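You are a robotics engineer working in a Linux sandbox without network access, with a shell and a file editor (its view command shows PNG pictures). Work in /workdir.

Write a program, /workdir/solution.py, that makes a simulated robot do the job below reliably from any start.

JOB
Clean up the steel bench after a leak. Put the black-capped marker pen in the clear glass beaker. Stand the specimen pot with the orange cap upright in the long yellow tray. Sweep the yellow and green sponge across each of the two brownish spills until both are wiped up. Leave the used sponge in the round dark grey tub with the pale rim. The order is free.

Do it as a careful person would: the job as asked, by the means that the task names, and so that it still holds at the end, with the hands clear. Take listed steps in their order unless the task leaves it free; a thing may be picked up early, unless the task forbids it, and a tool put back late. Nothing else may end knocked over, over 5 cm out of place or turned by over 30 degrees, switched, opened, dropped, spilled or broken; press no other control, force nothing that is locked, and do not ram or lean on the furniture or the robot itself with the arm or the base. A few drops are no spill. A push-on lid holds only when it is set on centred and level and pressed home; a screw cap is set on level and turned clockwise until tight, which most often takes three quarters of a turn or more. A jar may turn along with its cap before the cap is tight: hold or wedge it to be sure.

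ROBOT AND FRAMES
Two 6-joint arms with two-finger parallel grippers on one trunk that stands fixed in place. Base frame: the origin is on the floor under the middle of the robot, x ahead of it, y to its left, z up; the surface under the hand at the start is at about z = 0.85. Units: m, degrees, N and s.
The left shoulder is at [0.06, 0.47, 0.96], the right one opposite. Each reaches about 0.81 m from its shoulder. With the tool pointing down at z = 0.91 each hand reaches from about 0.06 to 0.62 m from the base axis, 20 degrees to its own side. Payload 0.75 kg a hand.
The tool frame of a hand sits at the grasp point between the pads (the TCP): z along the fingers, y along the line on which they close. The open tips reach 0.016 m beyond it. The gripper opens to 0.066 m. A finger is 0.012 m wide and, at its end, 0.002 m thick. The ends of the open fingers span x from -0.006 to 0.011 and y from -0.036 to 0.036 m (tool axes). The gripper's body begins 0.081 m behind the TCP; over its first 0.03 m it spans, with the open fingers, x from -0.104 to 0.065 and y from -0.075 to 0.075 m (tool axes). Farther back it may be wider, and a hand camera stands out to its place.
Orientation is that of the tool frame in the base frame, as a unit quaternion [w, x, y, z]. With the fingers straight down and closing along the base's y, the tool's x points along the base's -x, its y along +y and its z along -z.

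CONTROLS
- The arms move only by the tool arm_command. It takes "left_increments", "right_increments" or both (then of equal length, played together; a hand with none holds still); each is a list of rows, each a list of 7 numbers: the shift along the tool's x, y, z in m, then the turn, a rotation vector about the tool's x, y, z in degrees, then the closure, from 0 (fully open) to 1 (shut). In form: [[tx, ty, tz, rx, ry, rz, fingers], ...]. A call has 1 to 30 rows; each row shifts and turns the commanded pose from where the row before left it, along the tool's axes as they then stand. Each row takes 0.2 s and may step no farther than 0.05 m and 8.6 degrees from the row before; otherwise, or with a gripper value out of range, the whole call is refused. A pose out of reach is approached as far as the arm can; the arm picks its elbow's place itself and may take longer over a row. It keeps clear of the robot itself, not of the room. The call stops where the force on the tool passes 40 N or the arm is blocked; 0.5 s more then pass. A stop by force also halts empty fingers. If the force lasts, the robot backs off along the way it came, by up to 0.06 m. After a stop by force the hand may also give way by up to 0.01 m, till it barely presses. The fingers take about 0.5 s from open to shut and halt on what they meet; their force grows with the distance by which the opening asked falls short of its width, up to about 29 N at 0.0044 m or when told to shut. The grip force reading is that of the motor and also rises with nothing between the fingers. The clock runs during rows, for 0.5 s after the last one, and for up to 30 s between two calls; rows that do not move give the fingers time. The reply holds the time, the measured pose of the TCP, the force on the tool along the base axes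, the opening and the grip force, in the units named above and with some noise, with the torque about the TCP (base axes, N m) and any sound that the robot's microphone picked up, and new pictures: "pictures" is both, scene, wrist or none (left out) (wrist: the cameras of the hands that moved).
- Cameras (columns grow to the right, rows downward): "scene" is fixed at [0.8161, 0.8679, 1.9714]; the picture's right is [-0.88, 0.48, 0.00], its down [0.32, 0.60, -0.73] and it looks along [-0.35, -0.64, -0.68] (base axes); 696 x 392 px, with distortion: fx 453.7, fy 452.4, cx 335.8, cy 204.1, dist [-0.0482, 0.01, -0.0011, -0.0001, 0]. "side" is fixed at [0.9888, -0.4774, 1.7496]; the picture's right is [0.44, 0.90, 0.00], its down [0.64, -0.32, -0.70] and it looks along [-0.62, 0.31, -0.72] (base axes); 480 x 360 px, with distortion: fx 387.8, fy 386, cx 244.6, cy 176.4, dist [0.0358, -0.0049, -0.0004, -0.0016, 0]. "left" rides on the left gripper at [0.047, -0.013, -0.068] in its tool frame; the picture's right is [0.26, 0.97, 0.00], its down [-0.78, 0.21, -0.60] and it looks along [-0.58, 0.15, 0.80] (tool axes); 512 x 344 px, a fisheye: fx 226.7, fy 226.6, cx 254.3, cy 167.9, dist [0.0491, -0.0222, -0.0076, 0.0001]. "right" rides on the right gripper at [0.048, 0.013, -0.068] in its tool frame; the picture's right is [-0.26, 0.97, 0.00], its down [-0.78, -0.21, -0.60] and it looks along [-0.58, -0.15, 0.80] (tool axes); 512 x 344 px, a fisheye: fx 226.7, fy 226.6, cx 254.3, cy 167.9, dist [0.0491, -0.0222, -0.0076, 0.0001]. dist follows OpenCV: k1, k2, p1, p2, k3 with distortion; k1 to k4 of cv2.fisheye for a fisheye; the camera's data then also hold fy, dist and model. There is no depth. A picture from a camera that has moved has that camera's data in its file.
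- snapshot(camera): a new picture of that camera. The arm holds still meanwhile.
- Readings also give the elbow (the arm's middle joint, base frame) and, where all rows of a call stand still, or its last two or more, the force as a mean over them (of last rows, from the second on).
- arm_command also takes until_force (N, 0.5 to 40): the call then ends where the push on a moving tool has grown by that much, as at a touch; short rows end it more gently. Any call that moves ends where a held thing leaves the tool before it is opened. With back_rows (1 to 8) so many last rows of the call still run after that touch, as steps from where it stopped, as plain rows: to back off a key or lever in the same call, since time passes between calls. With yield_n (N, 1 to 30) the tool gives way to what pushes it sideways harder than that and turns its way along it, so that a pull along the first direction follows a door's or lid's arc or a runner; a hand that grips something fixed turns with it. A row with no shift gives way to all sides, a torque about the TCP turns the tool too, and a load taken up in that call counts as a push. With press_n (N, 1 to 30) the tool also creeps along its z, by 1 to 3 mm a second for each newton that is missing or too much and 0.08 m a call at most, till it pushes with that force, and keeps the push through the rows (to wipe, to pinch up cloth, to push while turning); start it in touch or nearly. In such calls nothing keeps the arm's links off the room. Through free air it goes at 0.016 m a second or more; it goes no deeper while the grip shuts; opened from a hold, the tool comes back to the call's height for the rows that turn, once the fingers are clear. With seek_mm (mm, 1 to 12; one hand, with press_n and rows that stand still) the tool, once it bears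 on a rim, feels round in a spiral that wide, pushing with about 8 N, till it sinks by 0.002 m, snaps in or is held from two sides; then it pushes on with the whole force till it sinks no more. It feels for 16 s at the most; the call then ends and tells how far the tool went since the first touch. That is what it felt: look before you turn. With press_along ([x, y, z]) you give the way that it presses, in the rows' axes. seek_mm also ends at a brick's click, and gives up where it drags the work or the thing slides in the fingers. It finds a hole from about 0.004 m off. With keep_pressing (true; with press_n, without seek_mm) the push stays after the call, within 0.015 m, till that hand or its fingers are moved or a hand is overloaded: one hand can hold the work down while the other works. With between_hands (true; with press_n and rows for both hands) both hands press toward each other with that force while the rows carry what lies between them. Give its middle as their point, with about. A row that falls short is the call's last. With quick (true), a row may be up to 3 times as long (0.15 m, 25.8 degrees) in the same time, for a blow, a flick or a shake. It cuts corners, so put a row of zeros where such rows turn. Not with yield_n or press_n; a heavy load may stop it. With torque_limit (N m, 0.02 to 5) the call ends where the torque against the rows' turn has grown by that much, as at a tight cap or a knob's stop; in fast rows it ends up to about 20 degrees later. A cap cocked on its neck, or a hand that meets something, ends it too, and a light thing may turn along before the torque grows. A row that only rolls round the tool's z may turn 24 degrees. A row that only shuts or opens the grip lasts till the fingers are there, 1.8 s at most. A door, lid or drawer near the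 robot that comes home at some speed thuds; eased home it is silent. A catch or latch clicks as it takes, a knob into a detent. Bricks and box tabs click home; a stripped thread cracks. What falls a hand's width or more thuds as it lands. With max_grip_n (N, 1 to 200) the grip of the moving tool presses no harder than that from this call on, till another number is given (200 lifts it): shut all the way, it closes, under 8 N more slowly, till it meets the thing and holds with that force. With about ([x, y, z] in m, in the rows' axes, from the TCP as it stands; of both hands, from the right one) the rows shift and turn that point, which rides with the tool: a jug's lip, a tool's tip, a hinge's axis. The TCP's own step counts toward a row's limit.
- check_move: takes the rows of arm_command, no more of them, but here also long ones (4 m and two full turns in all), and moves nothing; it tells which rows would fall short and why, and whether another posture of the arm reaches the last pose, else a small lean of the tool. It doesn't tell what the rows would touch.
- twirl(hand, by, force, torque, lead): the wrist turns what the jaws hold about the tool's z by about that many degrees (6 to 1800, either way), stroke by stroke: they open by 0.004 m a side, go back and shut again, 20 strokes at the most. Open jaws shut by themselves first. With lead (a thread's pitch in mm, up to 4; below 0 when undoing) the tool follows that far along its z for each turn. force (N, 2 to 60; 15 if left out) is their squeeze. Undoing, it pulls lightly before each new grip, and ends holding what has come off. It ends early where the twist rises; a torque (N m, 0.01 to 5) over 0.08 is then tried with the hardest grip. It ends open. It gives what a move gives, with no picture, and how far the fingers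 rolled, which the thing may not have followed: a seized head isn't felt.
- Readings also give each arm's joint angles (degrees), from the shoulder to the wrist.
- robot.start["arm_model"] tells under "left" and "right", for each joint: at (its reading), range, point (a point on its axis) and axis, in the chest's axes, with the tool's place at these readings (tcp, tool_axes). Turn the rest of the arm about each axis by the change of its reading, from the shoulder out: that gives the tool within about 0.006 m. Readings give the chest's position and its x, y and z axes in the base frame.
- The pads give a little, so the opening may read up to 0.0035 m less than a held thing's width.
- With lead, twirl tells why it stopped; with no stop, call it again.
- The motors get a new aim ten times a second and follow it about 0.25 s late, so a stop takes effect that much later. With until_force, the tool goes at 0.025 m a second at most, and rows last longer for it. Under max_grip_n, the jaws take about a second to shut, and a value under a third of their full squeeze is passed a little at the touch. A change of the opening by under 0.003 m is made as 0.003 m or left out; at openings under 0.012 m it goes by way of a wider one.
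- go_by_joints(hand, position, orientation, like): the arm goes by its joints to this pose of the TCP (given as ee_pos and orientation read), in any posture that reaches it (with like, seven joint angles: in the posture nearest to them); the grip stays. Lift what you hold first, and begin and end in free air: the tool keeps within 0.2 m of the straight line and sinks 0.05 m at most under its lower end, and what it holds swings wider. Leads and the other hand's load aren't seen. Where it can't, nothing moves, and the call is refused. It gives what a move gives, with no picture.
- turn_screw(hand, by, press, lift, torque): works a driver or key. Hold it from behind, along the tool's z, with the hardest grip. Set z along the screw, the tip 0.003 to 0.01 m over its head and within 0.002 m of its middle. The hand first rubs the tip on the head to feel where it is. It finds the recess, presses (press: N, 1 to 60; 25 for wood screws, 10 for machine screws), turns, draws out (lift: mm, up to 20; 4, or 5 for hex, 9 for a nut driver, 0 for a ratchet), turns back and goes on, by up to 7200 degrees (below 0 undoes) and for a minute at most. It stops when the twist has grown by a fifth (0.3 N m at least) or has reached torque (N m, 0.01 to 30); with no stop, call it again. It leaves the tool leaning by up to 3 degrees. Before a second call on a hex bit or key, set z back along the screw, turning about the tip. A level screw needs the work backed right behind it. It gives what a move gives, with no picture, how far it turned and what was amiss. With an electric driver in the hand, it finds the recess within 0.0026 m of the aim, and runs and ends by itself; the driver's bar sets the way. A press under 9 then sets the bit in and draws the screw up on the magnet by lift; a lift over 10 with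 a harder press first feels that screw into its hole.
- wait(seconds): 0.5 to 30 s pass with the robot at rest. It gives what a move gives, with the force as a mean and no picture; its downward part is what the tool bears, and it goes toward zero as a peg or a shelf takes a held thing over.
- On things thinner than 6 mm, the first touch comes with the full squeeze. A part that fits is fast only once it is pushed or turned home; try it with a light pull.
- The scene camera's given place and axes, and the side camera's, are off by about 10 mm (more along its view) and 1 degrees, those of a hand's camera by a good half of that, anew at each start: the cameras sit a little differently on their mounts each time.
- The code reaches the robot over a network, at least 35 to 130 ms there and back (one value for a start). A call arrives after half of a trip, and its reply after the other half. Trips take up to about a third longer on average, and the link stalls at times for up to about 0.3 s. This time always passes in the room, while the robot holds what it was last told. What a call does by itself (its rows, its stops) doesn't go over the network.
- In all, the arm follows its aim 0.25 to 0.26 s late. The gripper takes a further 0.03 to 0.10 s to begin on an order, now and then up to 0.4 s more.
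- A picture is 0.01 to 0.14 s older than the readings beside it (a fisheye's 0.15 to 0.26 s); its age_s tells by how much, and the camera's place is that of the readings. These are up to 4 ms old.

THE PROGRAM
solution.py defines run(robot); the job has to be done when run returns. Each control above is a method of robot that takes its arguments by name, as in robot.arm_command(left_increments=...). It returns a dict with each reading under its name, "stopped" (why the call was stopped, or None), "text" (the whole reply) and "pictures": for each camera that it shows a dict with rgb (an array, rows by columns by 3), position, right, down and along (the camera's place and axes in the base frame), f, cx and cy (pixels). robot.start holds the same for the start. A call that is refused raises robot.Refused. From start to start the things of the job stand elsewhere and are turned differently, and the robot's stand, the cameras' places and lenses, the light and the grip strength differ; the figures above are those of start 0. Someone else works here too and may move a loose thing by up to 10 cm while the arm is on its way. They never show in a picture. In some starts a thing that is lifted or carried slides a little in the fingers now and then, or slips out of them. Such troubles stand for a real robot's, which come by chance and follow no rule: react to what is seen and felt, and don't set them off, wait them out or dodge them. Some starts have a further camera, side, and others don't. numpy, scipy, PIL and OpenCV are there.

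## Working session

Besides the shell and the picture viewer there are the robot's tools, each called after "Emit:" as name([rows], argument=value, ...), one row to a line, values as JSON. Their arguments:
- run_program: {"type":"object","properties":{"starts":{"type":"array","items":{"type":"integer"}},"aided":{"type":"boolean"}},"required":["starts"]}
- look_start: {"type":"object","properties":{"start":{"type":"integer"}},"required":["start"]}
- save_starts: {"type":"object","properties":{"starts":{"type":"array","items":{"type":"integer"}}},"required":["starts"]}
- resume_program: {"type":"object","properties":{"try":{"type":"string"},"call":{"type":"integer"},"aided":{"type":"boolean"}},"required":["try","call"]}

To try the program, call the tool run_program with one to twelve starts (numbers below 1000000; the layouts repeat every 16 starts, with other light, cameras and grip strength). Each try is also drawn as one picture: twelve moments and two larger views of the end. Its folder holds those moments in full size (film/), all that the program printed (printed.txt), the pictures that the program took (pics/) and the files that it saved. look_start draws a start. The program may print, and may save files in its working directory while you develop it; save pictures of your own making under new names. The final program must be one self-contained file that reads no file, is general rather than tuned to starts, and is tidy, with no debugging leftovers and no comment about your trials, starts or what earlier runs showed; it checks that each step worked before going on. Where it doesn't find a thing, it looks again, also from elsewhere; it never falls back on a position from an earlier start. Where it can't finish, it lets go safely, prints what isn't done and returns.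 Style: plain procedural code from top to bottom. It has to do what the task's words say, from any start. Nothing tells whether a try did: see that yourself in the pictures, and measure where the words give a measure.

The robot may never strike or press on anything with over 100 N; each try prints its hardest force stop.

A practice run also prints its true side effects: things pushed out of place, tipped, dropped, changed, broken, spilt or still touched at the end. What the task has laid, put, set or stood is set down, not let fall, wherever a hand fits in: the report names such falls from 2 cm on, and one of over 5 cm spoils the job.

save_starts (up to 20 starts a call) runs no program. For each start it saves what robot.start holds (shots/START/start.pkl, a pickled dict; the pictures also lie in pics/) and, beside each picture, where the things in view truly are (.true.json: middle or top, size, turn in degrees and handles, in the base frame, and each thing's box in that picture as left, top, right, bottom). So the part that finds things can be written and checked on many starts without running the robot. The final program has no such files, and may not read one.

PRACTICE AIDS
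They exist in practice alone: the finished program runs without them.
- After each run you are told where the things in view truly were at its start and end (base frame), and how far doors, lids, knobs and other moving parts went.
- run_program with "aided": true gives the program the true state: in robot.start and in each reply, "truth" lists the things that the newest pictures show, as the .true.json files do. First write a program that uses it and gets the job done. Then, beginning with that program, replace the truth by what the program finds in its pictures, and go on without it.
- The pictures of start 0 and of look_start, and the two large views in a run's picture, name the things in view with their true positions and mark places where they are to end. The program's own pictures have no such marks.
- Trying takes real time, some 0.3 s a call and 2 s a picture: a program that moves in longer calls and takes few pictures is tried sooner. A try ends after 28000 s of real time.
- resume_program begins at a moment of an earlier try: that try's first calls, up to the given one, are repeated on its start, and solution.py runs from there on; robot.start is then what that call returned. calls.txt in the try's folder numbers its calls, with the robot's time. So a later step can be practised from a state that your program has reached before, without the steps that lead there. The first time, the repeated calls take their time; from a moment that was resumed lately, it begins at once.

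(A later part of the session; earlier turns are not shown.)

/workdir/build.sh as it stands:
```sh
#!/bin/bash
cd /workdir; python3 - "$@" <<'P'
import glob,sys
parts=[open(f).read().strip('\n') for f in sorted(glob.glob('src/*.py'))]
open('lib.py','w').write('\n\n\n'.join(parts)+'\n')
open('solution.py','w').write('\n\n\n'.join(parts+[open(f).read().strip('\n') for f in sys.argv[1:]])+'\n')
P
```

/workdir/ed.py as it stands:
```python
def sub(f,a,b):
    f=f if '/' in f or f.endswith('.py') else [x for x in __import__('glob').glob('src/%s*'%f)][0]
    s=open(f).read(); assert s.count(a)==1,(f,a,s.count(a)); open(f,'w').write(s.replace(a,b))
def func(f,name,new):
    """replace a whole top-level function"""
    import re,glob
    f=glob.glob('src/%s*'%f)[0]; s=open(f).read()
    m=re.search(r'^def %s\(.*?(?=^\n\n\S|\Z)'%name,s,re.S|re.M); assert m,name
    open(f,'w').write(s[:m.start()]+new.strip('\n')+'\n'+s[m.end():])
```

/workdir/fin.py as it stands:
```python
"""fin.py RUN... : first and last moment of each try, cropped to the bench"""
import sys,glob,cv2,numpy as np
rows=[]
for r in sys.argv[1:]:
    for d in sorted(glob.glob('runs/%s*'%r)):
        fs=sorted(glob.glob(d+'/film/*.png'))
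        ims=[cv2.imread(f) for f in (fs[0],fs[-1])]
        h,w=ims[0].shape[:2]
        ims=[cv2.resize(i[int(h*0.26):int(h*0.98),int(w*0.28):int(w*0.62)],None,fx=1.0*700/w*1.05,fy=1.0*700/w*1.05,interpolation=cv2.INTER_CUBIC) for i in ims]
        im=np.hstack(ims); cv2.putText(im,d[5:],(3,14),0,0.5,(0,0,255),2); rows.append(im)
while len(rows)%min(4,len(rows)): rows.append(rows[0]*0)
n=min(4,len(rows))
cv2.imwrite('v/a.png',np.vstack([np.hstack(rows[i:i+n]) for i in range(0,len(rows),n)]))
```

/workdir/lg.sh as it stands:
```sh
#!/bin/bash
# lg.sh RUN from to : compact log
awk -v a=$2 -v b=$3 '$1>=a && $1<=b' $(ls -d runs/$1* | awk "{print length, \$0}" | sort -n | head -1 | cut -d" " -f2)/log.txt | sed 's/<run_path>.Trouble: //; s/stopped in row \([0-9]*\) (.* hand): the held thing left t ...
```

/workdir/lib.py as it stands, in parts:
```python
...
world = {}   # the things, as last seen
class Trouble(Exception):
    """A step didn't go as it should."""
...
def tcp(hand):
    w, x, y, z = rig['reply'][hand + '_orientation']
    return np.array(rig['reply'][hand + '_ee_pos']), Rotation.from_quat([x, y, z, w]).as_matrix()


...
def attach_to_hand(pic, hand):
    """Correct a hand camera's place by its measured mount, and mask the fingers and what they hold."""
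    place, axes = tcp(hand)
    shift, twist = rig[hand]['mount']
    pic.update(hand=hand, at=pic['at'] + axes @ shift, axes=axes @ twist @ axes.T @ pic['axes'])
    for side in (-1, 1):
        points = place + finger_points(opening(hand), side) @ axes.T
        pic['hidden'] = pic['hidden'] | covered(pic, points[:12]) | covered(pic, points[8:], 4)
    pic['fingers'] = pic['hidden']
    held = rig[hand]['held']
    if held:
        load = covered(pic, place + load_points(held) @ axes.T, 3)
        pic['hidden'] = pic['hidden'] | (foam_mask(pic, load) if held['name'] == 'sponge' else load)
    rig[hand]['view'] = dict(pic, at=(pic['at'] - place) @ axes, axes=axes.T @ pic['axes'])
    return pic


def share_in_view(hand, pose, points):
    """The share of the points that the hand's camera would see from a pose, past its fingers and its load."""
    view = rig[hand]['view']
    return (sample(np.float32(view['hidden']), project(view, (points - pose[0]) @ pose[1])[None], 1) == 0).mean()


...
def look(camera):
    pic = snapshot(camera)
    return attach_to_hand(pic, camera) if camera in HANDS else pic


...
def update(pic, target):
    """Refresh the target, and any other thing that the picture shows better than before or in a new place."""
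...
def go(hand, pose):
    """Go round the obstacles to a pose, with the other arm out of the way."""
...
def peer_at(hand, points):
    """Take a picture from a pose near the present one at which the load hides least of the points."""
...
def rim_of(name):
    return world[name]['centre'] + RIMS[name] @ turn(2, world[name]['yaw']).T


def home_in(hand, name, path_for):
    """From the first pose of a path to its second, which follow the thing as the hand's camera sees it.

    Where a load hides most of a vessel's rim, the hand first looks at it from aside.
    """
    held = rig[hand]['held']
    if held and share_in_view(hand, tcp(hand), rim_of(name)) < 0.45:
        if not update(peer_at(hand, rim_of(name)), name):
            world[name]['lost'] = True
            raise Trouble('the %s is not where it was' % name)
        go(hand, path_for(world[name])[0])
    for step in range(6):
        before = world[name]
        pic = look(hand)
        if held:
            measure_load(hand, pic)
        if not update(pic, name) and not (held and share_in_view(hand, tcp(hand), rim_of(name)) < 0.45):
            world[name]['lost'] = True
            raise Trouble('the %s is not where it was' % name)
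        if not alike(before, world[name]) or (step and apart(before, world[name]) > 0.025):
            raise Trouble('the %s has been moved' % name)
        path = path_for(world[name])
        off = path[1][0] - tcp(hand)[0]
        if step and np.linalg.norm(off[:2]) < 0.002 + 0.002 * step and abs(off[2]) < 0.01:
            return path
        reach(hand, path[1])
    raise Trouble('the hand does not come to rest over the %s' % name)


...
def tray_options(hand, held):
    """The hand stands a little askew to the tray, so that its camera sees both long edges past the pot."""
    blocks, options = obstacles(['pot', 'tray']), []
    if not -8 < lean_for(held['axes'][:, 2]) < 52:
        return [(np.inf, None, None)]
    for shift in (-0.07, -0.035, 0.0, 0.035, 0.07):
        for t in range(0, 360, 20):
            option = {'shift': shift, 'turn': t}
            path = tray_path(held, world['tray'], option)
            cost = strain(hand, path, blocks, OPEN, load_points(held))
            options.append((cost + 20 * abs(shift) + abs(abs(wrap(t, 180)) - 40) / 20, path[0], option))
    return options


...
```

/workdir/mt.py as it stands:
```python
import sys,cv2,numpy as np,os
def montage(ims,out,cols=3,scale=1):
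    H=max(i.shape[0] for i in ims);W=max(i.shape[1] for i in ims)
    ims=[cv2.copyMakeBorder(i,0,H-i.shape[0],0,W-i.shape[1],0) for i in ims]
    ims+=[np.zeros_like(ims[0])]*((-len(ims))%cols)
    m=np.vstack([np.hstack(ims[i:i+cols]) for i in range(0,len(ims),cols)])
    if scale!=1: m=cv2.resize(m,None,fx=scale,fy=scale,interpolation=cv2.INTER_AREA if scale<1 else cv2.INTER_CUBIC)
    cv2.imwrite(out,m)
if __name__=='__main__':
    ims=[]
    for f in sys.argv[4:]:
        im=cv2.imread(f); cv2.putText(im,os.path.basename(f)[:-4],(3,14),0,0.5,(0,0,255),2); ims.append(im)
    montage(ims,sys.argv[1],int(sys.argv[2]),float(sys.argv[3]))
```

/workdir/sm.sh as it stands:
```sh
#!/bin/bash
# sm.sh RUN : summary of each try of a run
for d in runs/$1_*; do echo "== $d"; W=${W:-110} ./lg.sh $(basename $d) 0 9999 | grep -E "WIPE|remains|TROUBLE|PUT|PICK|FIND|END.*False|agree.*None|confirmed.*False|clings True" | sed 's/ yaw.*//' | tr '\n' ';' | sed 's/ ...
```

Emit:
run_program(starts=[51,52,53,54,55,56])

```text
start 51: the program ran to its end; ended at 415 s after 339 calls; force stops 0; side effects: none; picture: runs/034_start51/film.png
truly, at the start (base frame, m): marker pen middle [0.431, 0.082, 0.859], turned 92.0 degrees; lab beaker middle [0.374, 0.286, 0.897], turned -47.0 degrees; specimen pot middle [0.255, -0.08, 0.884], turned 90.0 degrees; drip tray top [0.329, 0.488, 0.854], turned 95.0 degrees; sponge middle [0.327, 0.156, 0.866]; waste tub middle [0.325, -0.476, 0.92], turned 172.0 degrees; wire loop middle [0.531, -0.422, 0.96], turned 90.0 degrees; wire loop middle [0.531, -0.378, 0.96], turned 90.0 degrees; pot cap middle [0.255, -0.08, 0.915], turned 90.0 degrees; tube cap middle [0.517, 0.202, 0.948], turned -99.0 degrees; incubator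 switch middle [0.6, -0.65, 1.111], turned to 0.0 degrees (shut 0.0, open 90.0); tube cap middle [0.517, 0.238, 0.948], turned -110.0 degrees; loop stand middle [0.525, -0.4, 0.872], turned -90.0 degrees; tube cap middle [0.553, 0.166, 0.948], turned -66.0 degrees; sample tube middle [0.517, 0.202, 0.903], turned -99.0 degrees; tube cap middle [0.553, 0.238, 0.948], turned -77.0 degrees
truly, at the end (base frame, m): marker pen middle [0.371, 0.271, 0.92], turned -118.0 degrees; lab beaker middle [0.374, 0.286, 0.897], turned -47.0 degrees; specimen pot middle [0.328, 0.497, 0.888], turned -31.0 degrees; drip tray top [0.329, 0.488, 0.854], turned 95.0 degrees; sponge middle [0.317, -0.482, 0.87]; waste tub middle [0.325, -0.476, 0.92], turned 172.0 degrees; pot cap middle [0.328, 0.497, 0.919], turned -31.0 degrees; yellow drip tray middle [0.329, 0.487, 0.871], turned 95.0 degrees; wire loop middle [0.531, -0.422, 0.96], turned 90.0 degrees; wire loop middle [0.531, -0.378, 0.96], turned 90.0 degrees; incubator switch middle [0.6, -0.65, 1.111], turned to 0.0 degrees (shut 0.0, open 90.0); loop stand middle [0.525, -0.4, 0.872], turned -90.0 degrees; white tube rack middle [0.535, 0.41, 0.875], turned -90.0 degrees; tube cap middle [0.517, 0.238, 0.948], turned -110.0 degrees; tube cap middle [0.553, 0.274, 0.948], turned -88.0 degrees; pot cap middle [0.52, 0.68, 0.915], turned -85.0 degrees
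truly, parts that move: incubator switch turns from 0 (shut) to 90 (open) degrees: 0 at the start, 0 to 0 on the way, 0 at the end; turntable disc turns from 0 (shut) to 360 (open) degrees: 0 at the start, 0 to 0 on the way, 0 at the end; steriliser switch turns from 0 (shut) to 90 (open) degrees: 0 at the start, 0 to 0 on the way, 0 at the end; incubator door turns from 0 (shut) to 110 (open) degrees: 0 at the start, 0 to 0 on the way, 0 at the end

start 52: the program ran to its end; ended at 585 s after 469 calls; force stops 0; side effects: none; picture: runs/034_start52/film.png
truly, at the start (base frame, m): marker pen middle [0.574, 0.113, 0.859], turned -39.0 degrees; lab beaker middle [0.555, 0.263, 0.897], turned 62.0 degrees; specimen pot middle [0.405, -0.13, 0.884], turned 90.0 degrees; drip tray top [0.455, 0.293, 0.854], turned 87.0 degrees; sponge middle [0.425, 0.084, 0.866]; waste tub middle [0.488, -0.411, 0.92], turned 79.0 degrees; pot cap middle [0.405, -0.13, 0.915], turned 90.0 degrees; yellow drip tray middle [0.455, 0.292, 0.871], turned 87.0 degrees
truly, at the end (base frame, m): marker pen middle [0.56, 0.25, 0.921], turned 108.0 degrees; lab beaker middle [0.556, 0.263, 0.897], turned 62.0 degrees; specimen pot middle [0.454, 0.292, 0.888], turned 41.0 degrees; drip tray top [0.455, 0.293, 0.854], turned 87.0 degrees; sponge middle [0.482, -0.397, 0.87]; waste tub middle [0.493, -0.406, 0.92], turned 84.0 degrees; pot cap middle [0.454, 0.292, 0.919], turned 41.0 degrees; yellow drip tray middle [0.455, 0.292, 0.871], turned 87.0 degrees; wire loop middle [0.682, -0.472, 0.96], turned 90.0 degrees; wire loop middle [0.682, -0.428, 0.96], turned 90.0 degrees; pot cap middle [0.67, 0.63, 0.915], turned -85.0 degrees; loop stand middle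 [0.675, -0.45, 0.872], turned -90.0 degrees
truly, parts that move: turntable disc turns from 0 (shut) to 360 (open) degrees: 0 at the start, 0 to 0 on the way, 0 at the end; top bench unit drawer slides from 0 (shut) to 475 (open) mm: 0 at the start, 0 to 0 on the way, 0 at the end; outfeed button slides from 0 (shut) to 3 (open) mm: -0 at the start, -0 to -0 on the way, -0 at the end; sample track button slides from 0 (shut) to 3 (open) mm: -0 at the start, -0 to -0 on the way, -0 at the end; second bench unit drawer slides from 0 (shut) to 475 (open) mm: 0 at the start, 0 to 0 on the way, 0 at the end; steriliser switch turns from 0 (shut) to 90 (open) degrees: 0 at the start, 0 to 0 on the way, 0 at the end; block heater switch turns from 0 (shut) to 90 (open) degrees: 0 at the start, 0 to 0 on the way, 0 at the end; incubator switch turns from 0 (shut) to 90 (open) degrees: 0 at the start, 0 to 0 on the way, 0 at the end
Trouble: no room for the left hand to work in

start 53: the program ran to its end; ended at 410 s after 323 calls; force stops 0; side effects: none; picture: runs/034_start53/film.png
truly, at the start (base frame, m): marker pen middle [0.442, 0.175, 0.859], turned 114.0 degrees; lab beaker middle [0.42, 0.335, 0.897], turned -84.0 degrees; specimen pot middle [0.255, -0.08, 0.884], turned 90.0 degrees; drip tray top [0.297, 0.407, 0.854], turned 95.0 degrees; sponge middle [0.304, 0.155, 0.866]; waste tub middle [0.335, -0.471, 0.92], turned -58.0 degrees; wire loop middle [0.531, -0.422, 0.96], turned 90.0 degrees; wire loop middle [0.531, -0.378, 0.96], turned 90.0 degrees; pot cap middle [0.255, -0.08, 0.915], turned 90.0 degrees; tube cap middle [0.517, 0.202, 0.948], turned -99.0 degrees; incubator switch middle [0.6, -0.65, 1.111], turned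 to 0.0 degrees (shut 0.0, open 90.0); tube cap middle [0.517, 0.238, 0.948], turned -110.0 degrees; loop stand middle [0.525, -0.4, 0.872], turned -90.0 degrees; tube cap middle [0.553, 0.166, 0.948], turned -66.0 degrees; sample tube middle [0.517, 0.202, 0.903], turned -99.0 degrees; tube cap middle [0.553, 0.238, 0.948], turned -77.0 degrees
truly, at the end (base frame, m): marker pen middle [0.42, 0.321, 0.919], turned 75.0 degrees; lab beaker middle [0.421, 0.334, 0.897], turned -84.0 degrees; specimen pot middle [0.291, 0.43, 0.888], turned 73.0 degrees; drip tray top [0.291, 0.41, 0.854], turned 96.0 degrees; sponge middle [0.325, -0.47, 0.87]; waste tub middle [0.335, -0.471, 0.92], turned -58.0 degrees; pot cap middle [0.291, 0.43, 0.919], turned 73.0 degrees; yellow drip tray middle [0.292, 0.409, 0.871], turned 96.0 degrees; wire loop middle [0.531, -0.422, 0.96], turned 90.0 degrees; wire loop middle [0.531, -0.378, 0.96], turned 90.0 degrees; incubator switch middle [0.6, -0.65, 1.111], turned to 0.0 degrees (shut 0.0, open 90.0); loop stand middle [0.525, -0.4, 0.872], turned -90.0 degrees; white tube rack middle [0.535, 0.41, 0.875], turned -90.0 degrees; tube cap middle [0.517, 0.238, 0.948], turned -110.0 degrees; tube cap middle [0.553, 0.274, 0.948], turned -88.0 degrees; tube cap middle [0.553, 0.238, 0.948], turned -77.0 degrees
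truly, parts that move: incubator switch turns from 0 (shut) to 90 (open) degrees: 0 at the start, 0 to 0 on the way, 0 at the end; turntable disc turns from 0 (shut) to 360 (open) degrees: 0 at the start, 0 to 0 on the way, 0 at the end; block heater switch turns from 0 (shut) to 90 (open) degrees: 0 at the start, 0 to 0 on the way, 0 at the end; steriliser switch turns from 0 (shut) to 90 (open) degrees: 0 at the start, 0 to 0 on the way, 0 at the end; incubator door turns from 0 (shut) to 110 (open) degrees: 0 at the start, 0 to 0 on the way, 0 at the end
Trouble: the pen is not where it was

start 54: the program ran to its end; ended at 598 s after 443 calls; force stops 0; side effects: none; picture: runs/034_start54/film.png
truly, at the start (base frame, m): marker pen middle [0.419, 0.162, 0.859], turned -92.0 degrees; lab beaker middle [0.373, 0.305, 0.897], turned 41.0 degrees; specimen pot middle [0.255, -0.08, 0.884], turned 90.0 degrees; drip tray top [0.299, 0.473, 0.854], turned 144.0 degrees; sponge middle [0.292, 0.135, 0.866]; waste tub middle [0.324, -0.398, 0.92], turned -98.0 degrees; wire loop middle [0.531, -0.422, 0.96], turned 90.0 degrees; wire loop middle [0.531, -0.378, 0.96], turned 90.0 degrees; pot cap middle [0.255, -0.08, 0.915], turned 90.0 degrees; tube cap middle [0.517, 0.202, 0.948], turned -99.0 degrees; incubator switch middle [0.6, -0.65, 1.111], turned to 0.0 degrees (shut 0.0, open 90.0); tube cap middle [0.517, 0.238, 0.948], turned -110.0 degrees; loop stand middle [0.525, -0.4, 0.872], turned -90.0 degrees; tube cap middle [0.553, 0.166, 0.948], turned -66.0 degrees; sample tube middle [0.517, 0.202, 0.903], turned -99.0 degrees; tube cap middle [0.553, 0.238, 0.948], turned -77.0 degrees
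truly, at the end (base frame, m): marker pen middle [0.368, 0.296, 0.92], turned -129.0 degrees; lab beaker middle [0.373, 0.305, 0.897], turned 41.0 degrees; specimen pot middle [0.298, 0.472, 0.888], turned -60.0 degrees; drip tray top [0.299, 0.473, 0.854], turned 144.0 degrees; sponge middle [0.324, -0.395, 0.87]; waste tub middle [0.324, -0.398, 0.92], turned -98.0 degrees; pot cap middle [0.298, 0.472, 0.919], turned -60.0 degrees; yellow drip tray middle [0.3, 0.472, 0.871], turned 144.0 degrees; wire loop middle [0.531, -0.422, 0.96], turned 90.0 degrees; wire loop middle [0.531, -0.378, 0.96], turned 90.0 degrees; incubator switch middle [0.6, -0.65, 1.111], turned to 0.0 degrees (shut 0.0, open 90.0); loop stand middle [0.525, -0.4, 0.872], turned -90.0 degrees; white tube rack middle [0.535, 0.41, 0.875], turned -90.0 degrees; tube cap middle [0.553, 0.274, 0.948], turned -88.0 degrees; tube cap middle [0.517, 0.238, 0.948], turned -110.0 degrees; pot cap middle [0.52, 0.68, 0.915], turned -85.0 degrees
truly, parts that move: incubator switch turns from 0 (shut) to 90 (open) degrees: 0 at the start, 0 to 0 on the way, 0 at the end; turntable disc turns from 0 (shut) to 360 (open) degrees: 0 at the start, 0 to 0 on the way, 0 at the end; incubator door turns from 0 (shut) to 110 (open) degrees: 0 at the start, 0 to 0 on the way, 0 at the end; block heater switch turns from 0 (shut) to 90 (open) degrees: 0 at the start, 0 to 0 on the way, 0 at the end; steriliser switch turns from 0 (shut) to 90 (open) degrees: 0 at the start, 0 to 0 on the way, 0 at the end
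Trouble: the beaker is not where it was
Trouble: the beaker is not where it was
Trouble: the beaker is not where it was
Trouble: the sponge has been moved

start 55: the program ran to its end; ended at 603 s after 494 calls; force stops 0; side effects: none; picture: runs/034_start55/film.png
truly, at the start (base frame, m): marker pen middle [0.511, 0.071, 0.859], turned -70.0 degrees; lab beaker middle [0.518, 0.272, 0.897], turned -121.0 degrees; specimen pot middle [0.355, -0.18, 0.884], turned 90.0 degrees; drip tray top [0.362, 0.316, 0.854], turned 68.0 degrees; sponge middle [0.396, 0.077, 0.866]; waste tub middle [0.43, -0.472, 0.92], turned 84.0 degrees; pot cap middle [0.355, -0.18, 0.915], turned 90.0 degrees; yellow drip tray middle [0.361, 0.315, 0.871], turned 68.0 degrees; pot cap middle [0.62, 0.58, 0.915], turned -85.0 degrees; specimen pot middle [0.62, 0.58, 0.884], turned -85.0 degrees
truly, at the end (base frame, m): marker pen middle [0.512, 0.261, 0.921], turned -98.0 degrees; lab beaker middle [0.518, 0.27, 0.897], turned -120.0 degrees; specimen pot middle [0.366, 0.314, 0.888], turned 107.0 degrees; drip tray top [0.362, 0.316, 0.854], turned 68.0 degrees; sponge middle [0.422, -0.469, 0.87]; waste tub middle [0.43, -0.472, 0.92], turned 84.0 degrees; pot cap middle [0.366, 0.314, 0.919], turned 107.0 degrees; yellow drip tray middle [0.361, 0.315, 0.871], turned 68.0 degrees; wire loop middle [0.632, -0.478, 0.96], turned 90.0 degrees; wire loop middle [0.632, -0.522, 0.96], turned 90.0 degrees; pot cap middle [0.62, 0.58, 0.915], turned -85.0 degrees; specimen pot middle [0.62, 0.58, 0.884], turned -85.0 degrees; loop stand middle [0.625, -0.5, 0.872], turned -90.0 degrees; blue cloth middle [0.443, 0.762, 0.851], its own corners [[0.572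, 0.643, 0.851], [0.564, 0.882, 0.852], [0.322, 0.876, 0.851], [0.33, 0.637, 0.851]], 100% lying open; turntable disc middle [0.64, -0.34, 0.877], turned to 0.0 degrees (shut 0.0, open 360.0); white tube rack middle [0.635, 0.31, 0.875], turned -90.0 degrees
truly, parts that move: turntable disc turns from 0 (shut) to 360 (open) degrees: 0 at the start, 0 to 0 on the way, 0 at the end; outfeed button slides from 0 (shut) to 3 (open) mm: -0 at the start, -0 to -0 on the way, -0 at the end; top bench unit drawer slides from 0 (shut) to 475 (open) mm: 0 at the start, 0 to 0 on the way, 0 at the end; block heater switch turns from 0 (shut) to 90 (open) degrees: 0 at the start, 0 to 0 on the way, 0 at the end; steriliser switch turns from 0 (shut) to 90 (open) degrees: 0 at the start, 0 to 0 on the way, 0 at the end; incubator switch turns from 0 (shut) to 90 (open) degrees: 0 at the start, 0 to 0 on the way, 0 at the end; incubator door turns from 0 (shut) to 110 (open) degrees: 0 at the start, 0 to 0 on the way, 0 at the end
Trouble: the pen has been moved
Trouble: the sponge slipped out of the fingers
Trouble: no room for the fingers at the sponge

start 56: the program ran to its end; ended at 458 s after 364 calls; force stops 0; side effects: none; picture: runs/034_start56/film.png
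truly, at the start (base frame, m): marker pen middle [0.459, 0.075, 0.859], turned -7.0 degrees; lab beaker middle [0.433, 0.225, 0.897], turned 132.0 degrees; specimen pot middle [0.305, -0.13, 0.884], turned 90.0 degrees; drip tray top [0.388, 0.418, 0.854], turned -112.0 degrees; sponge middle [0.303, 0.194, 0.866]; waste tub middle [0.385, -0.485, 0.92], turned -107.0 degrees; wire loop middle [0.581, -0.472, 0.96], turned 90.0 degrees; wire loop middle [0.581, -0.428, 0.96], turned 90.0 degrees; pot cap middle [0.305, -0.13, 0.915], turned 90.0 degrees; tube cap middle [0.567, 0.152, 0.948], turned -99.0 degrees; tube cap middle [0.567, 0.188, 0.948], turned -110.0 degrees; loop stand middle [0.575, -0.45, 0.872], turned -90.0 degrees; tube cap middle [0.603, 0.116, 0.948], turned -66.0 degrees; sample tube middle [0.567, 0.152, 0.903], turned -99.0 degrees; tube cap middle [0.603, 0.188, 0.948], turned -77.0 degrees; sample tube middle [0.567, 0.188, 0.903], turned -110.0 degrees
truly, at the end (base frame, m): marker pen middle [0.422, 0.216, 0.92], turned 57.0 degrees; lab beaker middle [0.433, 0.224, 0.897], turned 132.0 degrees; specimen pot middle [0.389, 0.418, 0.888], turned -99.0 degrees; drip tray top [0.388, 0.418, 0.854], turned -112.0 degrees; sponge middle [0.383, -0.488, 0.87]; waste tub middle [0.385, -0.485, 0.92], turned -107.0 degrees; pot cap middle [0.389, 0.418, 0.919], turned -99.0 degrees; yellow drip tray middle [0.389, 0.42, 0.871], turned -112.0 degrees; wire loop middle [0.581, -0.472, 0.96], turned 90.0 degrees; wire loop middle [0.581, -0.428, 0.96], turned 90.0 degrees; loop stand middle [0.575, -0.45, 0.872], turned -90.0 degrees; pot cap middle [0.57, 0.63, 0.915], turned -85.0 degrees; white tube rack middle [0.585, 0.36, 0.875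], turned -90.0 degrees; specimen pot middle [0.57, 0.63, 0.884], turned -85.0 degrees; incubator switch middle [0.65, -0.7, 1.111], turned to 0.0 degrees (shut 0.0, open 90.0); turntable disc middle [0.59, -0.29, 0.877], turned to 0.0 degrees (shut 0.0, open 360.0)
truly, parts that move: incubator switch turns from 0 (shut) to 90 (open) degrees: 0 at the start, 0 to 0 on the way, 0 at the end; turntable disc turns from 0 (shut) to 360 (open) degrees: 0 at the start, 0 to 0 on the way, 0 at the end; steriliser switch turns from 0 (shut) to 90 (open) degrees: 0 at the start, 0 to 0 on the way, 0 at the end; block heater switch turns from 0 (shut) to 90 (open) degrees: 0 at the start, 0 to 0 on the way, 0 at the end; incubator door turns from 0 (shut) to 110 (open) degrees: 0 at the start, 0 to 0 on the way, 0 at the end
```

```bash
cd /workdir && ./sm.sh 034 | grep -A1 -E "start5[2-5]" | grep -v '^--' && python3 fin.py 034; W=130 ./lg.sh 034_start53 55 150
```

```text
== runs/034_start52
 34.7 PICK left pot [0.395,-0.129,0.914];73.4 TROUBLE no room for the left hand to work in (p12);76.6 PUT left 10 [0.535,0.48,0.914];98.0 PICK left pot [0.538,0.480,0.914];147.6 PICK left pen [0.564,0.114,0.859];178.9 PUT left 1 [0.535,0.48,0.859];197.1 PICK left pen [0.539,0.480,0.859];261.7 PICK left sponge [0.425,0.08,0.882];294.1 PUT left 1 [0.415,0.03,0.882];308.7 PICK right sponge [0.415,0.028,0.882];357.5 WIPE right [0.487,-0.051] 4528 (p49);409.2 remains 0 (p51);409.2 WIPE right [0.517,-0.216] 5852;538.6 remains 0 (p56);
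== runs/034_start53
 34.2 PICK left pot [0.265,-0.081,0.914];109.5 PICK left pen [0.452,0.177,0.859];122.9 TROUBLE the pen is not where it was;126.1 FIND pen;137.1 PICK left pen [0.418,0.126,0.859];202.7 PICK right sponge [0.309,0.152,0.882];240.8 WIPE right [0.353,-0.003] 4560 (p37);294.1 remains 0 (p40);294.1 WIPE right [0.383,-0.177] 5728;355.7 remains 0 (p42);
== runs/034_start54
 36.3 PICK left pot [0.248,-0.085,0.914];115.7 PICK left pen [0.411,0.152,0.859];161.0 TROUBLE the beaker is not where it was;161.0 FIND beaker;186.5 TROUBLE the beaker is not where it was;186.5 FIND beaker;217.6 TROUBLE the beaker is not where it was;217.6 FIND beaker;269.7 PICK left sponge [0.301,0.118,0.882];283.1 TROUBLE the sponge has been moved;285.8 PICK left sponge [0.284,0.143,0.878];309.7 PUT left 1 [0.268,-0.06,0.882];328.2 PICK right sponge [0.268,-0.062,0.882];362.3 WIPE right [0.340,-0.022] 4400 (p55);422.9 remains 0 (p58);422.9 WIPE right [0.375,-0.183] 5792;557.9 remains 0 (p63);
== runs/034_start55
 31.1 PICK right pot [0.350,-0.184,0.914];65.2 PUT right 1 [0.370,-0.15,0.914];79.5 PICK left pot [0.370,-0.148,0.914];147.7 PICK left pen [0.505,0.068,0.859];160.7 TROUBLE the pen has been moved;163.9 PICK left pen [0.528,-0.016,0.868];233.7 PICK right sponge [0.396,0.068,0.882];265.6 TROUBLE the sponge slipped out of the fingers;270.1 FIND sponge;288.0 PICK right sponge [0.388,0.076,0.882];305.8 TROUBLE no room for the fingers at the sponge;308.3 PICK left sponge [0.397,0.077,0.877];345.6 PUT left 1 [0.370,-0,0.882];358.4 PICK right sponge [0.372,-0.002,0.882];391.8 WIPE right [0.443,-0.105] 4900 (p58);445.9 remains 0 (p60);445.9 WIPE right [0.474,-0.276] 5284;558.5 remains 0 (p62);
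 56.4 chose {'turn': 255,'lean': 25,'cost': 0.666} cost 0.7
 57.4 update pot [0.255,-0.082,0.913] yaw 0 sup 0.96 view 1.00 tcp [0.278,-0.041,1.003] hl [-105,25] (p10)
 62.6 update pot [0.253,-0.082,0.914] yaw 0 sup 0.97 view 1.00 tcp [0.26,-0.066,0.955] hl [-105,25] (p11)
 67.2 fingers left (0,18) 0.039 17.9
 69.4 go left [0.310,0.430,1.012] hl [-124,25] (p12)
 77.9 chose {'shift': 0,'turn': 140} cost 0.0
 77.9 go left [0.240,0.480,1.014] hl [-124,25]
 79.1 chose None cost 4.9
 80.2 update tray [0.292,0.431,0.886] yaw 97 sup 0.94 view 0.62 tcp [0.241,0.482,1.013] hl [-124,24] (p13)
 80.2 go left [0.305,0.450,1.012] hl [-123,25]
 82.7 update tray [0.291,0.431,0.888] yaw 97 sup 0.94 view 0.39 tcp [0.304,0.451,1.013] hl [-123,25] (p14)
 87.1 update tray [0.292,0.431,0.891] yaw 96 sup 0.92 view 0.33 tcp [0.292,0.429,0.963] hl [-123,25] (p15)
 93.6 lower False at [0.292,0.428,0.945] goal [0.291,0.429,0.945] F [2.5,2.9,6.3]
 93.6 lags [-0.7,0.7,-0.5,-0.3,0.8,-0.2]
 104.8 lower True at [0.292,0.428,0.906] goal [0.291,0.429,0.898] F [-0.1,1.8,24.5]
 104.8 lags [-1.8,-0.3,-2.1,-0.8,-1.1,-0.6,-0.9,1.6,2.2,3.2,2.2,4,5.4]
 106.8 fingers left (0.066,) 0.065 0.1
 109.5 update tray [0.285,0.434,0.886] yaw 98 sup 0.81 view 0.66 tcp [0.311,0.460,0.987] hl [-124,25] (p16)
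 109.5 update pot [0.287,0.435,0.915] yaw 0 sup 0.97 view 1.00 tcp [0.311,0.460,0.987] hl [-124,25]
 109.5 confirmed tray True
 109.5 END stand_pot_in_tray True cpu 9 real 272
 109.5 STEP put_pen_in_beaker
 109.5 PICK left pen [0.452,0.177,0.859] yaw 116 9.4
 113.9 fingers left (0.046,) 0.045 0.1
 113.9 go left [0.421,0.218,0.952] hl [-47,20]
 118.2 chose {'turn': 180,'lean': 20,'shift': -0.02,'skew': 17,'cost': 4.166} cost 9.4
 119.2 update pen [0.44,0.175,0.864] yaw 116 sup 0.88 view 0.82 tcp [0.418,0.217,0.948] hl [-47,20] (p17)
 122.9 update pen None tcp [0.422,0.201,0.899] hl [-47,20] (p18)
 122.9 TROUBLE the pen is not where it was
 126.1 FIND pen
 126.1 go left [0.345,0.248,1.057] hl [-38,30]
 127.5 chose None cost 2.8
 128.5 go left [0.446,0.224,1.084] hl [82,-12] (p19)
 133.7 chose None cost 5.2
 137.1 agree pen [0.418,0.126,0.859] yaw 118 2.8s (p22)
 137.1 PICK left pen [0.418,0.126,0.859] yaw 118 8.3
 142.8 fingers left (0.046,) 0.045 0.0
 142.8 go left [0.441,0.084,0.958] hl [118,0]
 144.9 chose {'turn': 0,'lean': 0,'shift': -0.05,'skew': 0,'cost': 1.666} cost 8.3
 146.0 update pen [0.416,0.125,0.86] yaw 118 sup 0.95 view 1.00 tcp [0.438,0.087,0.955] hl [118,0] (p23)
```

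View /workdir/v/a.png

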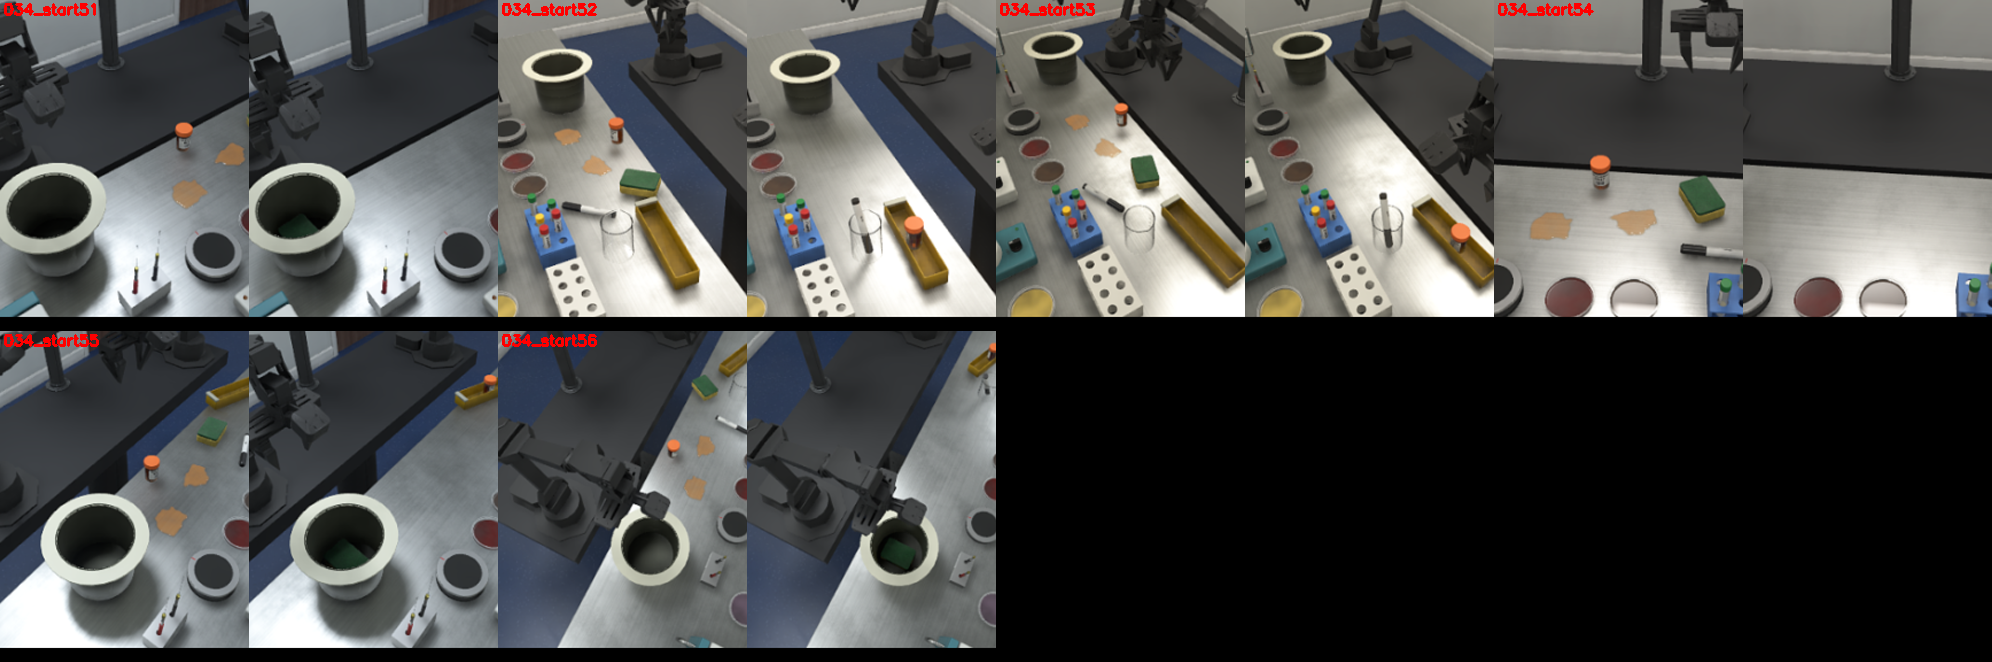

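```bash
cd /workdir && W=135 ./lg.sh 034_start54 140 262 | grep -v -E "lags|chose None"; L=1 W=150 ./lg.sh 034_start52 60 78; W=135 ./lg.sh 032_start43 95 104
```

```text
 141.1 fingers left (0,22) 0.019 22.5
 143.4 go left [0.373,0.298,1.105] hl [-150,-80] (p20)
 159.9 chose {'heading': 210,'tilt': 8} cost 0.0
 161.0 update beaker None tcp [0.375,0.297,1.104] hl [-151,-80] (p21)
 161.0 TROUBLE the beaker is not where it was
 161.0 FIND beaker
 161.0 go left [0.369,0.412,1.081] hl [-150,15]
 168.1 go left [0.315,0.207,1.09] hl [-30,0] (p22)
 176.7 agree beaker [0.367,0.295,0.945] yaw 0 0.5s (p25)
 176.7 go left [0.379,0.315,1.11] hl [-120,-73]
 185.3 chose {'heading': 240,'tilt': 16} cost 0.0
 186.5 update beaker None tcp [0.377,0.315,1.110] hl [-120,-73] (p26)
 186.5 TROUBLE the beaker is not where it was
 186.5 FIND beaker
 186.5 go left [0.280,0.344,1.09] hl [-120,0]
 192.6 go left [0.314,0.148,1.057] hl [30,30] (p27)
 203.1 agree beaker [0.359,0.291,0.945] yaw 0 0.5s (p30)
 203.1 go left [0.365,0.294,1.113] hl [-150,-79]
 216.4 chose {'heading': 210,'tilt': 8} cost 0.0
 217.6 update beaker None tcp [0.364,0.295,1.113] hl [-150,-80] (p31)
 217.6 TROUBLE the beaker is not where it was
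 217.6 FIND beaker
 217.6 go left [0.310,0.379,1.09] hl [-151,0]
 224.2 go left [0.237,0.193,1.057] hl [-1,30] (p32)
 234.7 agree beaker [0.361,0.296,0.945] yaw 0 0.6s (p35)
 234.7 go left [0.343,0.279,1.111] hl [45,-71]
 240.0 chose {'heading': 45,'tilt': 16} cost 0.0
 241.1 update beaker [0.380,0.298,0.944] yaw 0 sup 1.00 view 0.33 tcp [0.344,0.282,1.109] hl [46,-71] (p36)
 245.4 update beaker [0.381,0.300,0.947] yaw 0 sup 1.00 view 0.50 tcp [0.364,0.281,1.081] hl [45,-70] (p37)
 254.9 lower False at [0.363,0.282,1.056] goal [0.364,0.282,1.056] F [3,-0.1,6.4]
 64.7 update pot [0.406,-0.125,0.917] yaw 0 sup 1.00 view 1.00 tcp [0.391,-0.099,0.951] hl [-60,45] (p11)
 70.8 fingers left (0,18) 0.040 16.2
 73.4 load [0.000,0.005,0.010] [-0.407,0.004,0.913] w 0.040 15.8 (p12)
 73.4 TROUBLE no room for the left hand to work in
 76.6 PUT left 10 [0.535,0.48,0.914] yaw 0
 76.6 go left [0.526,0.485,0.964] hl [-59,66]
 96.3 chose {'shift': -0.035,'turn': 320} cost 0.7
 96.3 go left [0.289,0.253,1.018] hl [48,44]
 98.3 chose None cost 3.8
 99.4 update tray [0.282,0.445,0.876] yaw 88 sup 0.86 view 1.00 tcp [0.288,0.251,1.017] hl [48,44] (p13)
 99.4 go left [0.271,0.401,1.007] hl [48,14]
```

```bash
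cd /workdir && python3 pv.py x1.2 c3 034_start54 21 26 31 034_start52 12 034_start53 13 032_start43 13
```

```text
(no output)
```

View /workdir/v/a.png

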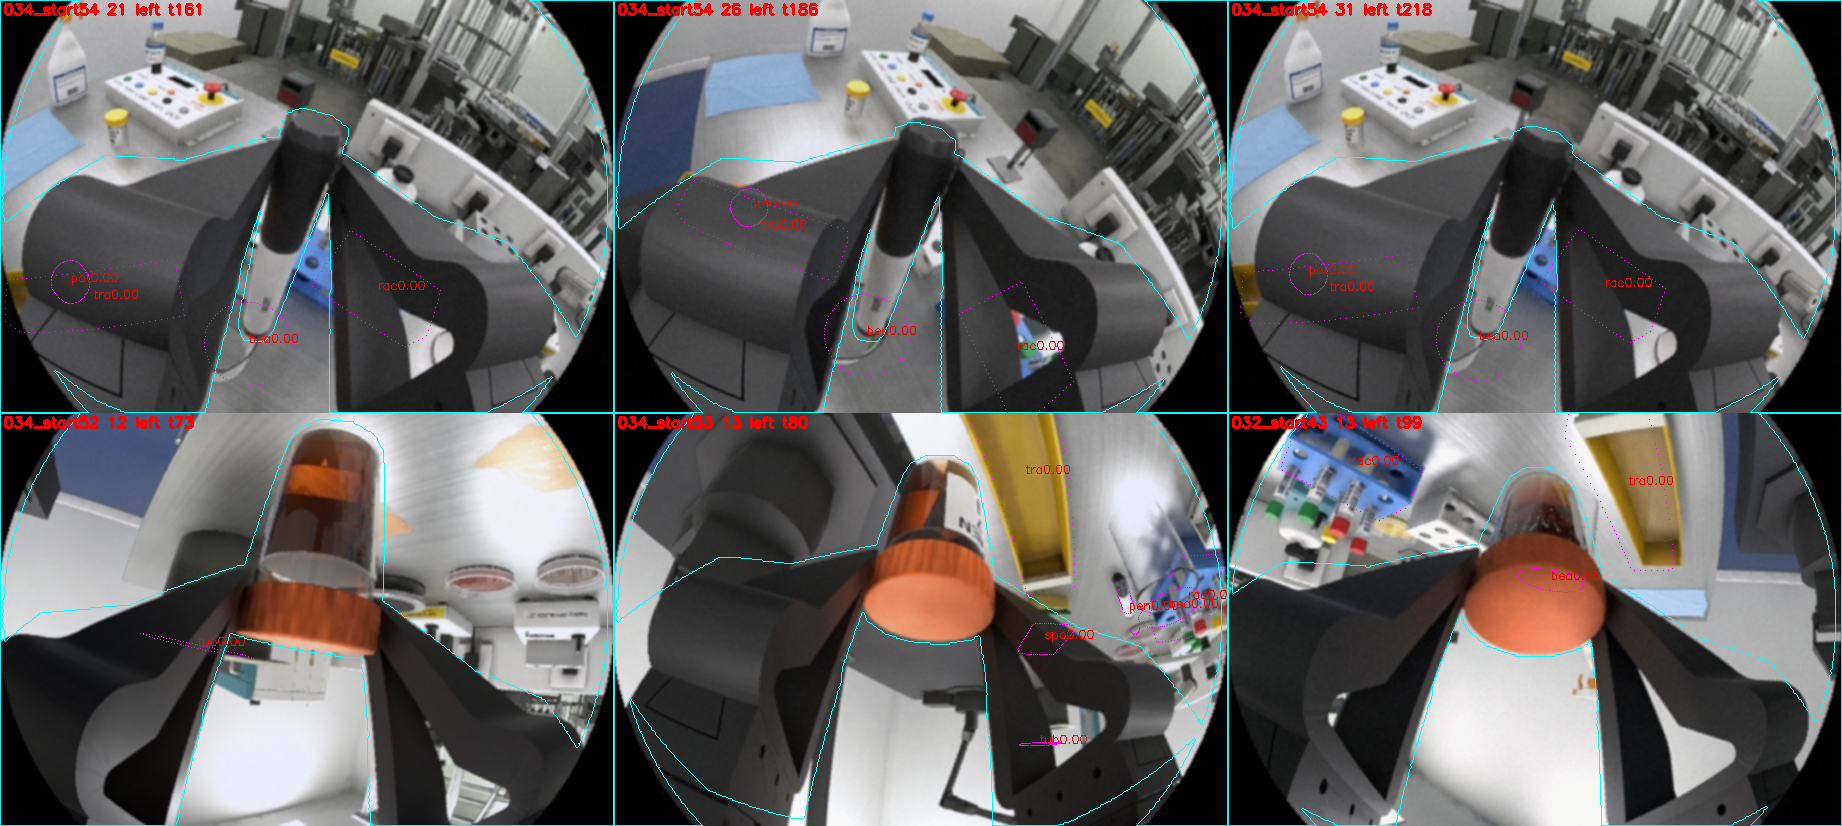

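```bash
cd /workdir && grep -h "chose {'shift'" runs/03*/log.txt | sed "s/.*'shift': \([-0-9.]*\).*/\1/" | sort | uniq -c; cat > e_.py <<'E'
from ed import *
sub('80',"""    if held and share_in_view(hand, tcp(hand), rim_of(name)) < 0.45:
        if not update(peer_at(hand, rim_of(name)), name):
            world[name]['lost'] = True
            raise Trouble('the %s is not where it was' % name)
        go(hand, path_for(world[name])[0])
""","""    if held:
        seen = not rim_is_hidden(hand, name) and update(look(hand), name)
        if not seen and not update(peer_at(hand, rim_of(name)), name):
            raise missed(name)
        go(hand, path_for(world[name])[0])
""")
sub('80',"""        if not update(pic, name) and not (held and share_in_view(hand, tcp(hand), rim_of(name)) < 0.45):
            world[name]['lost'] = True
            raise Trouble('the %s is not where it was' % name)
""","""        if not update(pic, name) and not (held and rim_is_hidden(hand, name)):
            raise missed(name)
""")
sub('80','''def home_in(''','''def rim_is_hidden(hand, name):
    return share_in_view(hand, tcp(hand), rim_of(name)) < 0.45


def missed(name):
    """Note that a thing has to be looked for, and give the trouble to raise."""
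    world[name]['lost'] = True
    return Trouble('the %s is not where it was' % name)


def home_in(''')
sub('80',"Where a load hides most of a vessel's rim, the hand first looks at it from aside.","Where a load or the fingers hide most of a vessel's rim, the hand first looks at it from aside.")
sub('90',"(-0.07, -0.035, 0.0, 0.035, 0.07)","(-0.06, -0.03, 0.0, 0.03, 0.06)")
E
python3 e_.py; ./build.sh debug.py; awk 'length>120{print FILENAME":"FNR": "$0}' src/*.py; python3 -c "import lib"; cat t27.py | head -50
```

```text
      2 -0.035
     28 0.0
import os; os.environ['OMP_NUM_THREADS']='1'
import numpy as np,lib as S,gen,sys,time,multiprocessing as mp
def plan(hand,name,use):
    use=S.remembered(use); W=S.world
    d=S.rated(hand,S.possible_grasps(hand,name,W[name]),use); c=d[0][0] if d else np.inf
    r=S.best_relay(hand,name,use,c-6) if c>8 else None
    if r: return r[1][0][0],'relay %s %.1f sk %s'%(r[0][0],r[1][0][0],r[1][0][1].get('skew'))
    return c,'direct %.1f'%c
def job(s):
    t0=time.time()
    rng=np.random.default_rng(s); W=gen.layout(rng)
    for h in S.HANDS: S.rig[h]={'held':None}
    out={}
    out['pot']=plan('left','pot',lambda h,held:min(o[0] for o in S.tray_options(h,held)))
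    W['pot']=S.resting('pot',W['tray']['centre'],0)
    wipe_first=S.apart(W['sponge'],W['beaker'])<0.18
    W['sponge']['away']=wipe_first
    out['pen']=plan('left','pen',lambda h,held:min(o[0] for o in S.beaker_options(h,held)))
    W['sponge']['away']=False
    if not wipe_first: W['pen'].update(away=True,lost=True)
    for h in S.HANDS:
        mine=[sp for sp in W['spills'] if S.nearest_hand(sp['points'].mean(0))==h]
        if mine:
            out['sponge']=plan(h,'sponge',lambda h,held:sum(S.strokes(h,held,sp['left'][::3])[1] for sp in mine)); break
    W['sponge']['away']=True
    c=min(o[0] for o in S.tub_options('right')); out['tub']=(c,'%.1f'%c)
    return s,out,time.time()-t0
if __name__=='__main__':
    with mp.Pool(2) as P:
        R=P.map(job,range(int(sys.argv[1]),int(sys.argv[2])),1)
    for s,o,t in R:
        if max(v[0] for v in o.values())>12: print(s,{k:v[1] for k,v in o.items() if v[0]>12})
    print('time',np.mean([r[2] for r in R]),max(r[2] for r in R))
    for k in R[0][1]: print(k,'relay share',np.mean([o[k][1].startswith('relay') for _,o,_ in R]),'inf',np.mean([o[k][0]==np.inf for _,o,_ in R]))
    print('skewed',np.mean([o['pen'][1].startswith('relay') and not o['pen'][1].endswith('sk 0') for _,o,_ in R]))
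```

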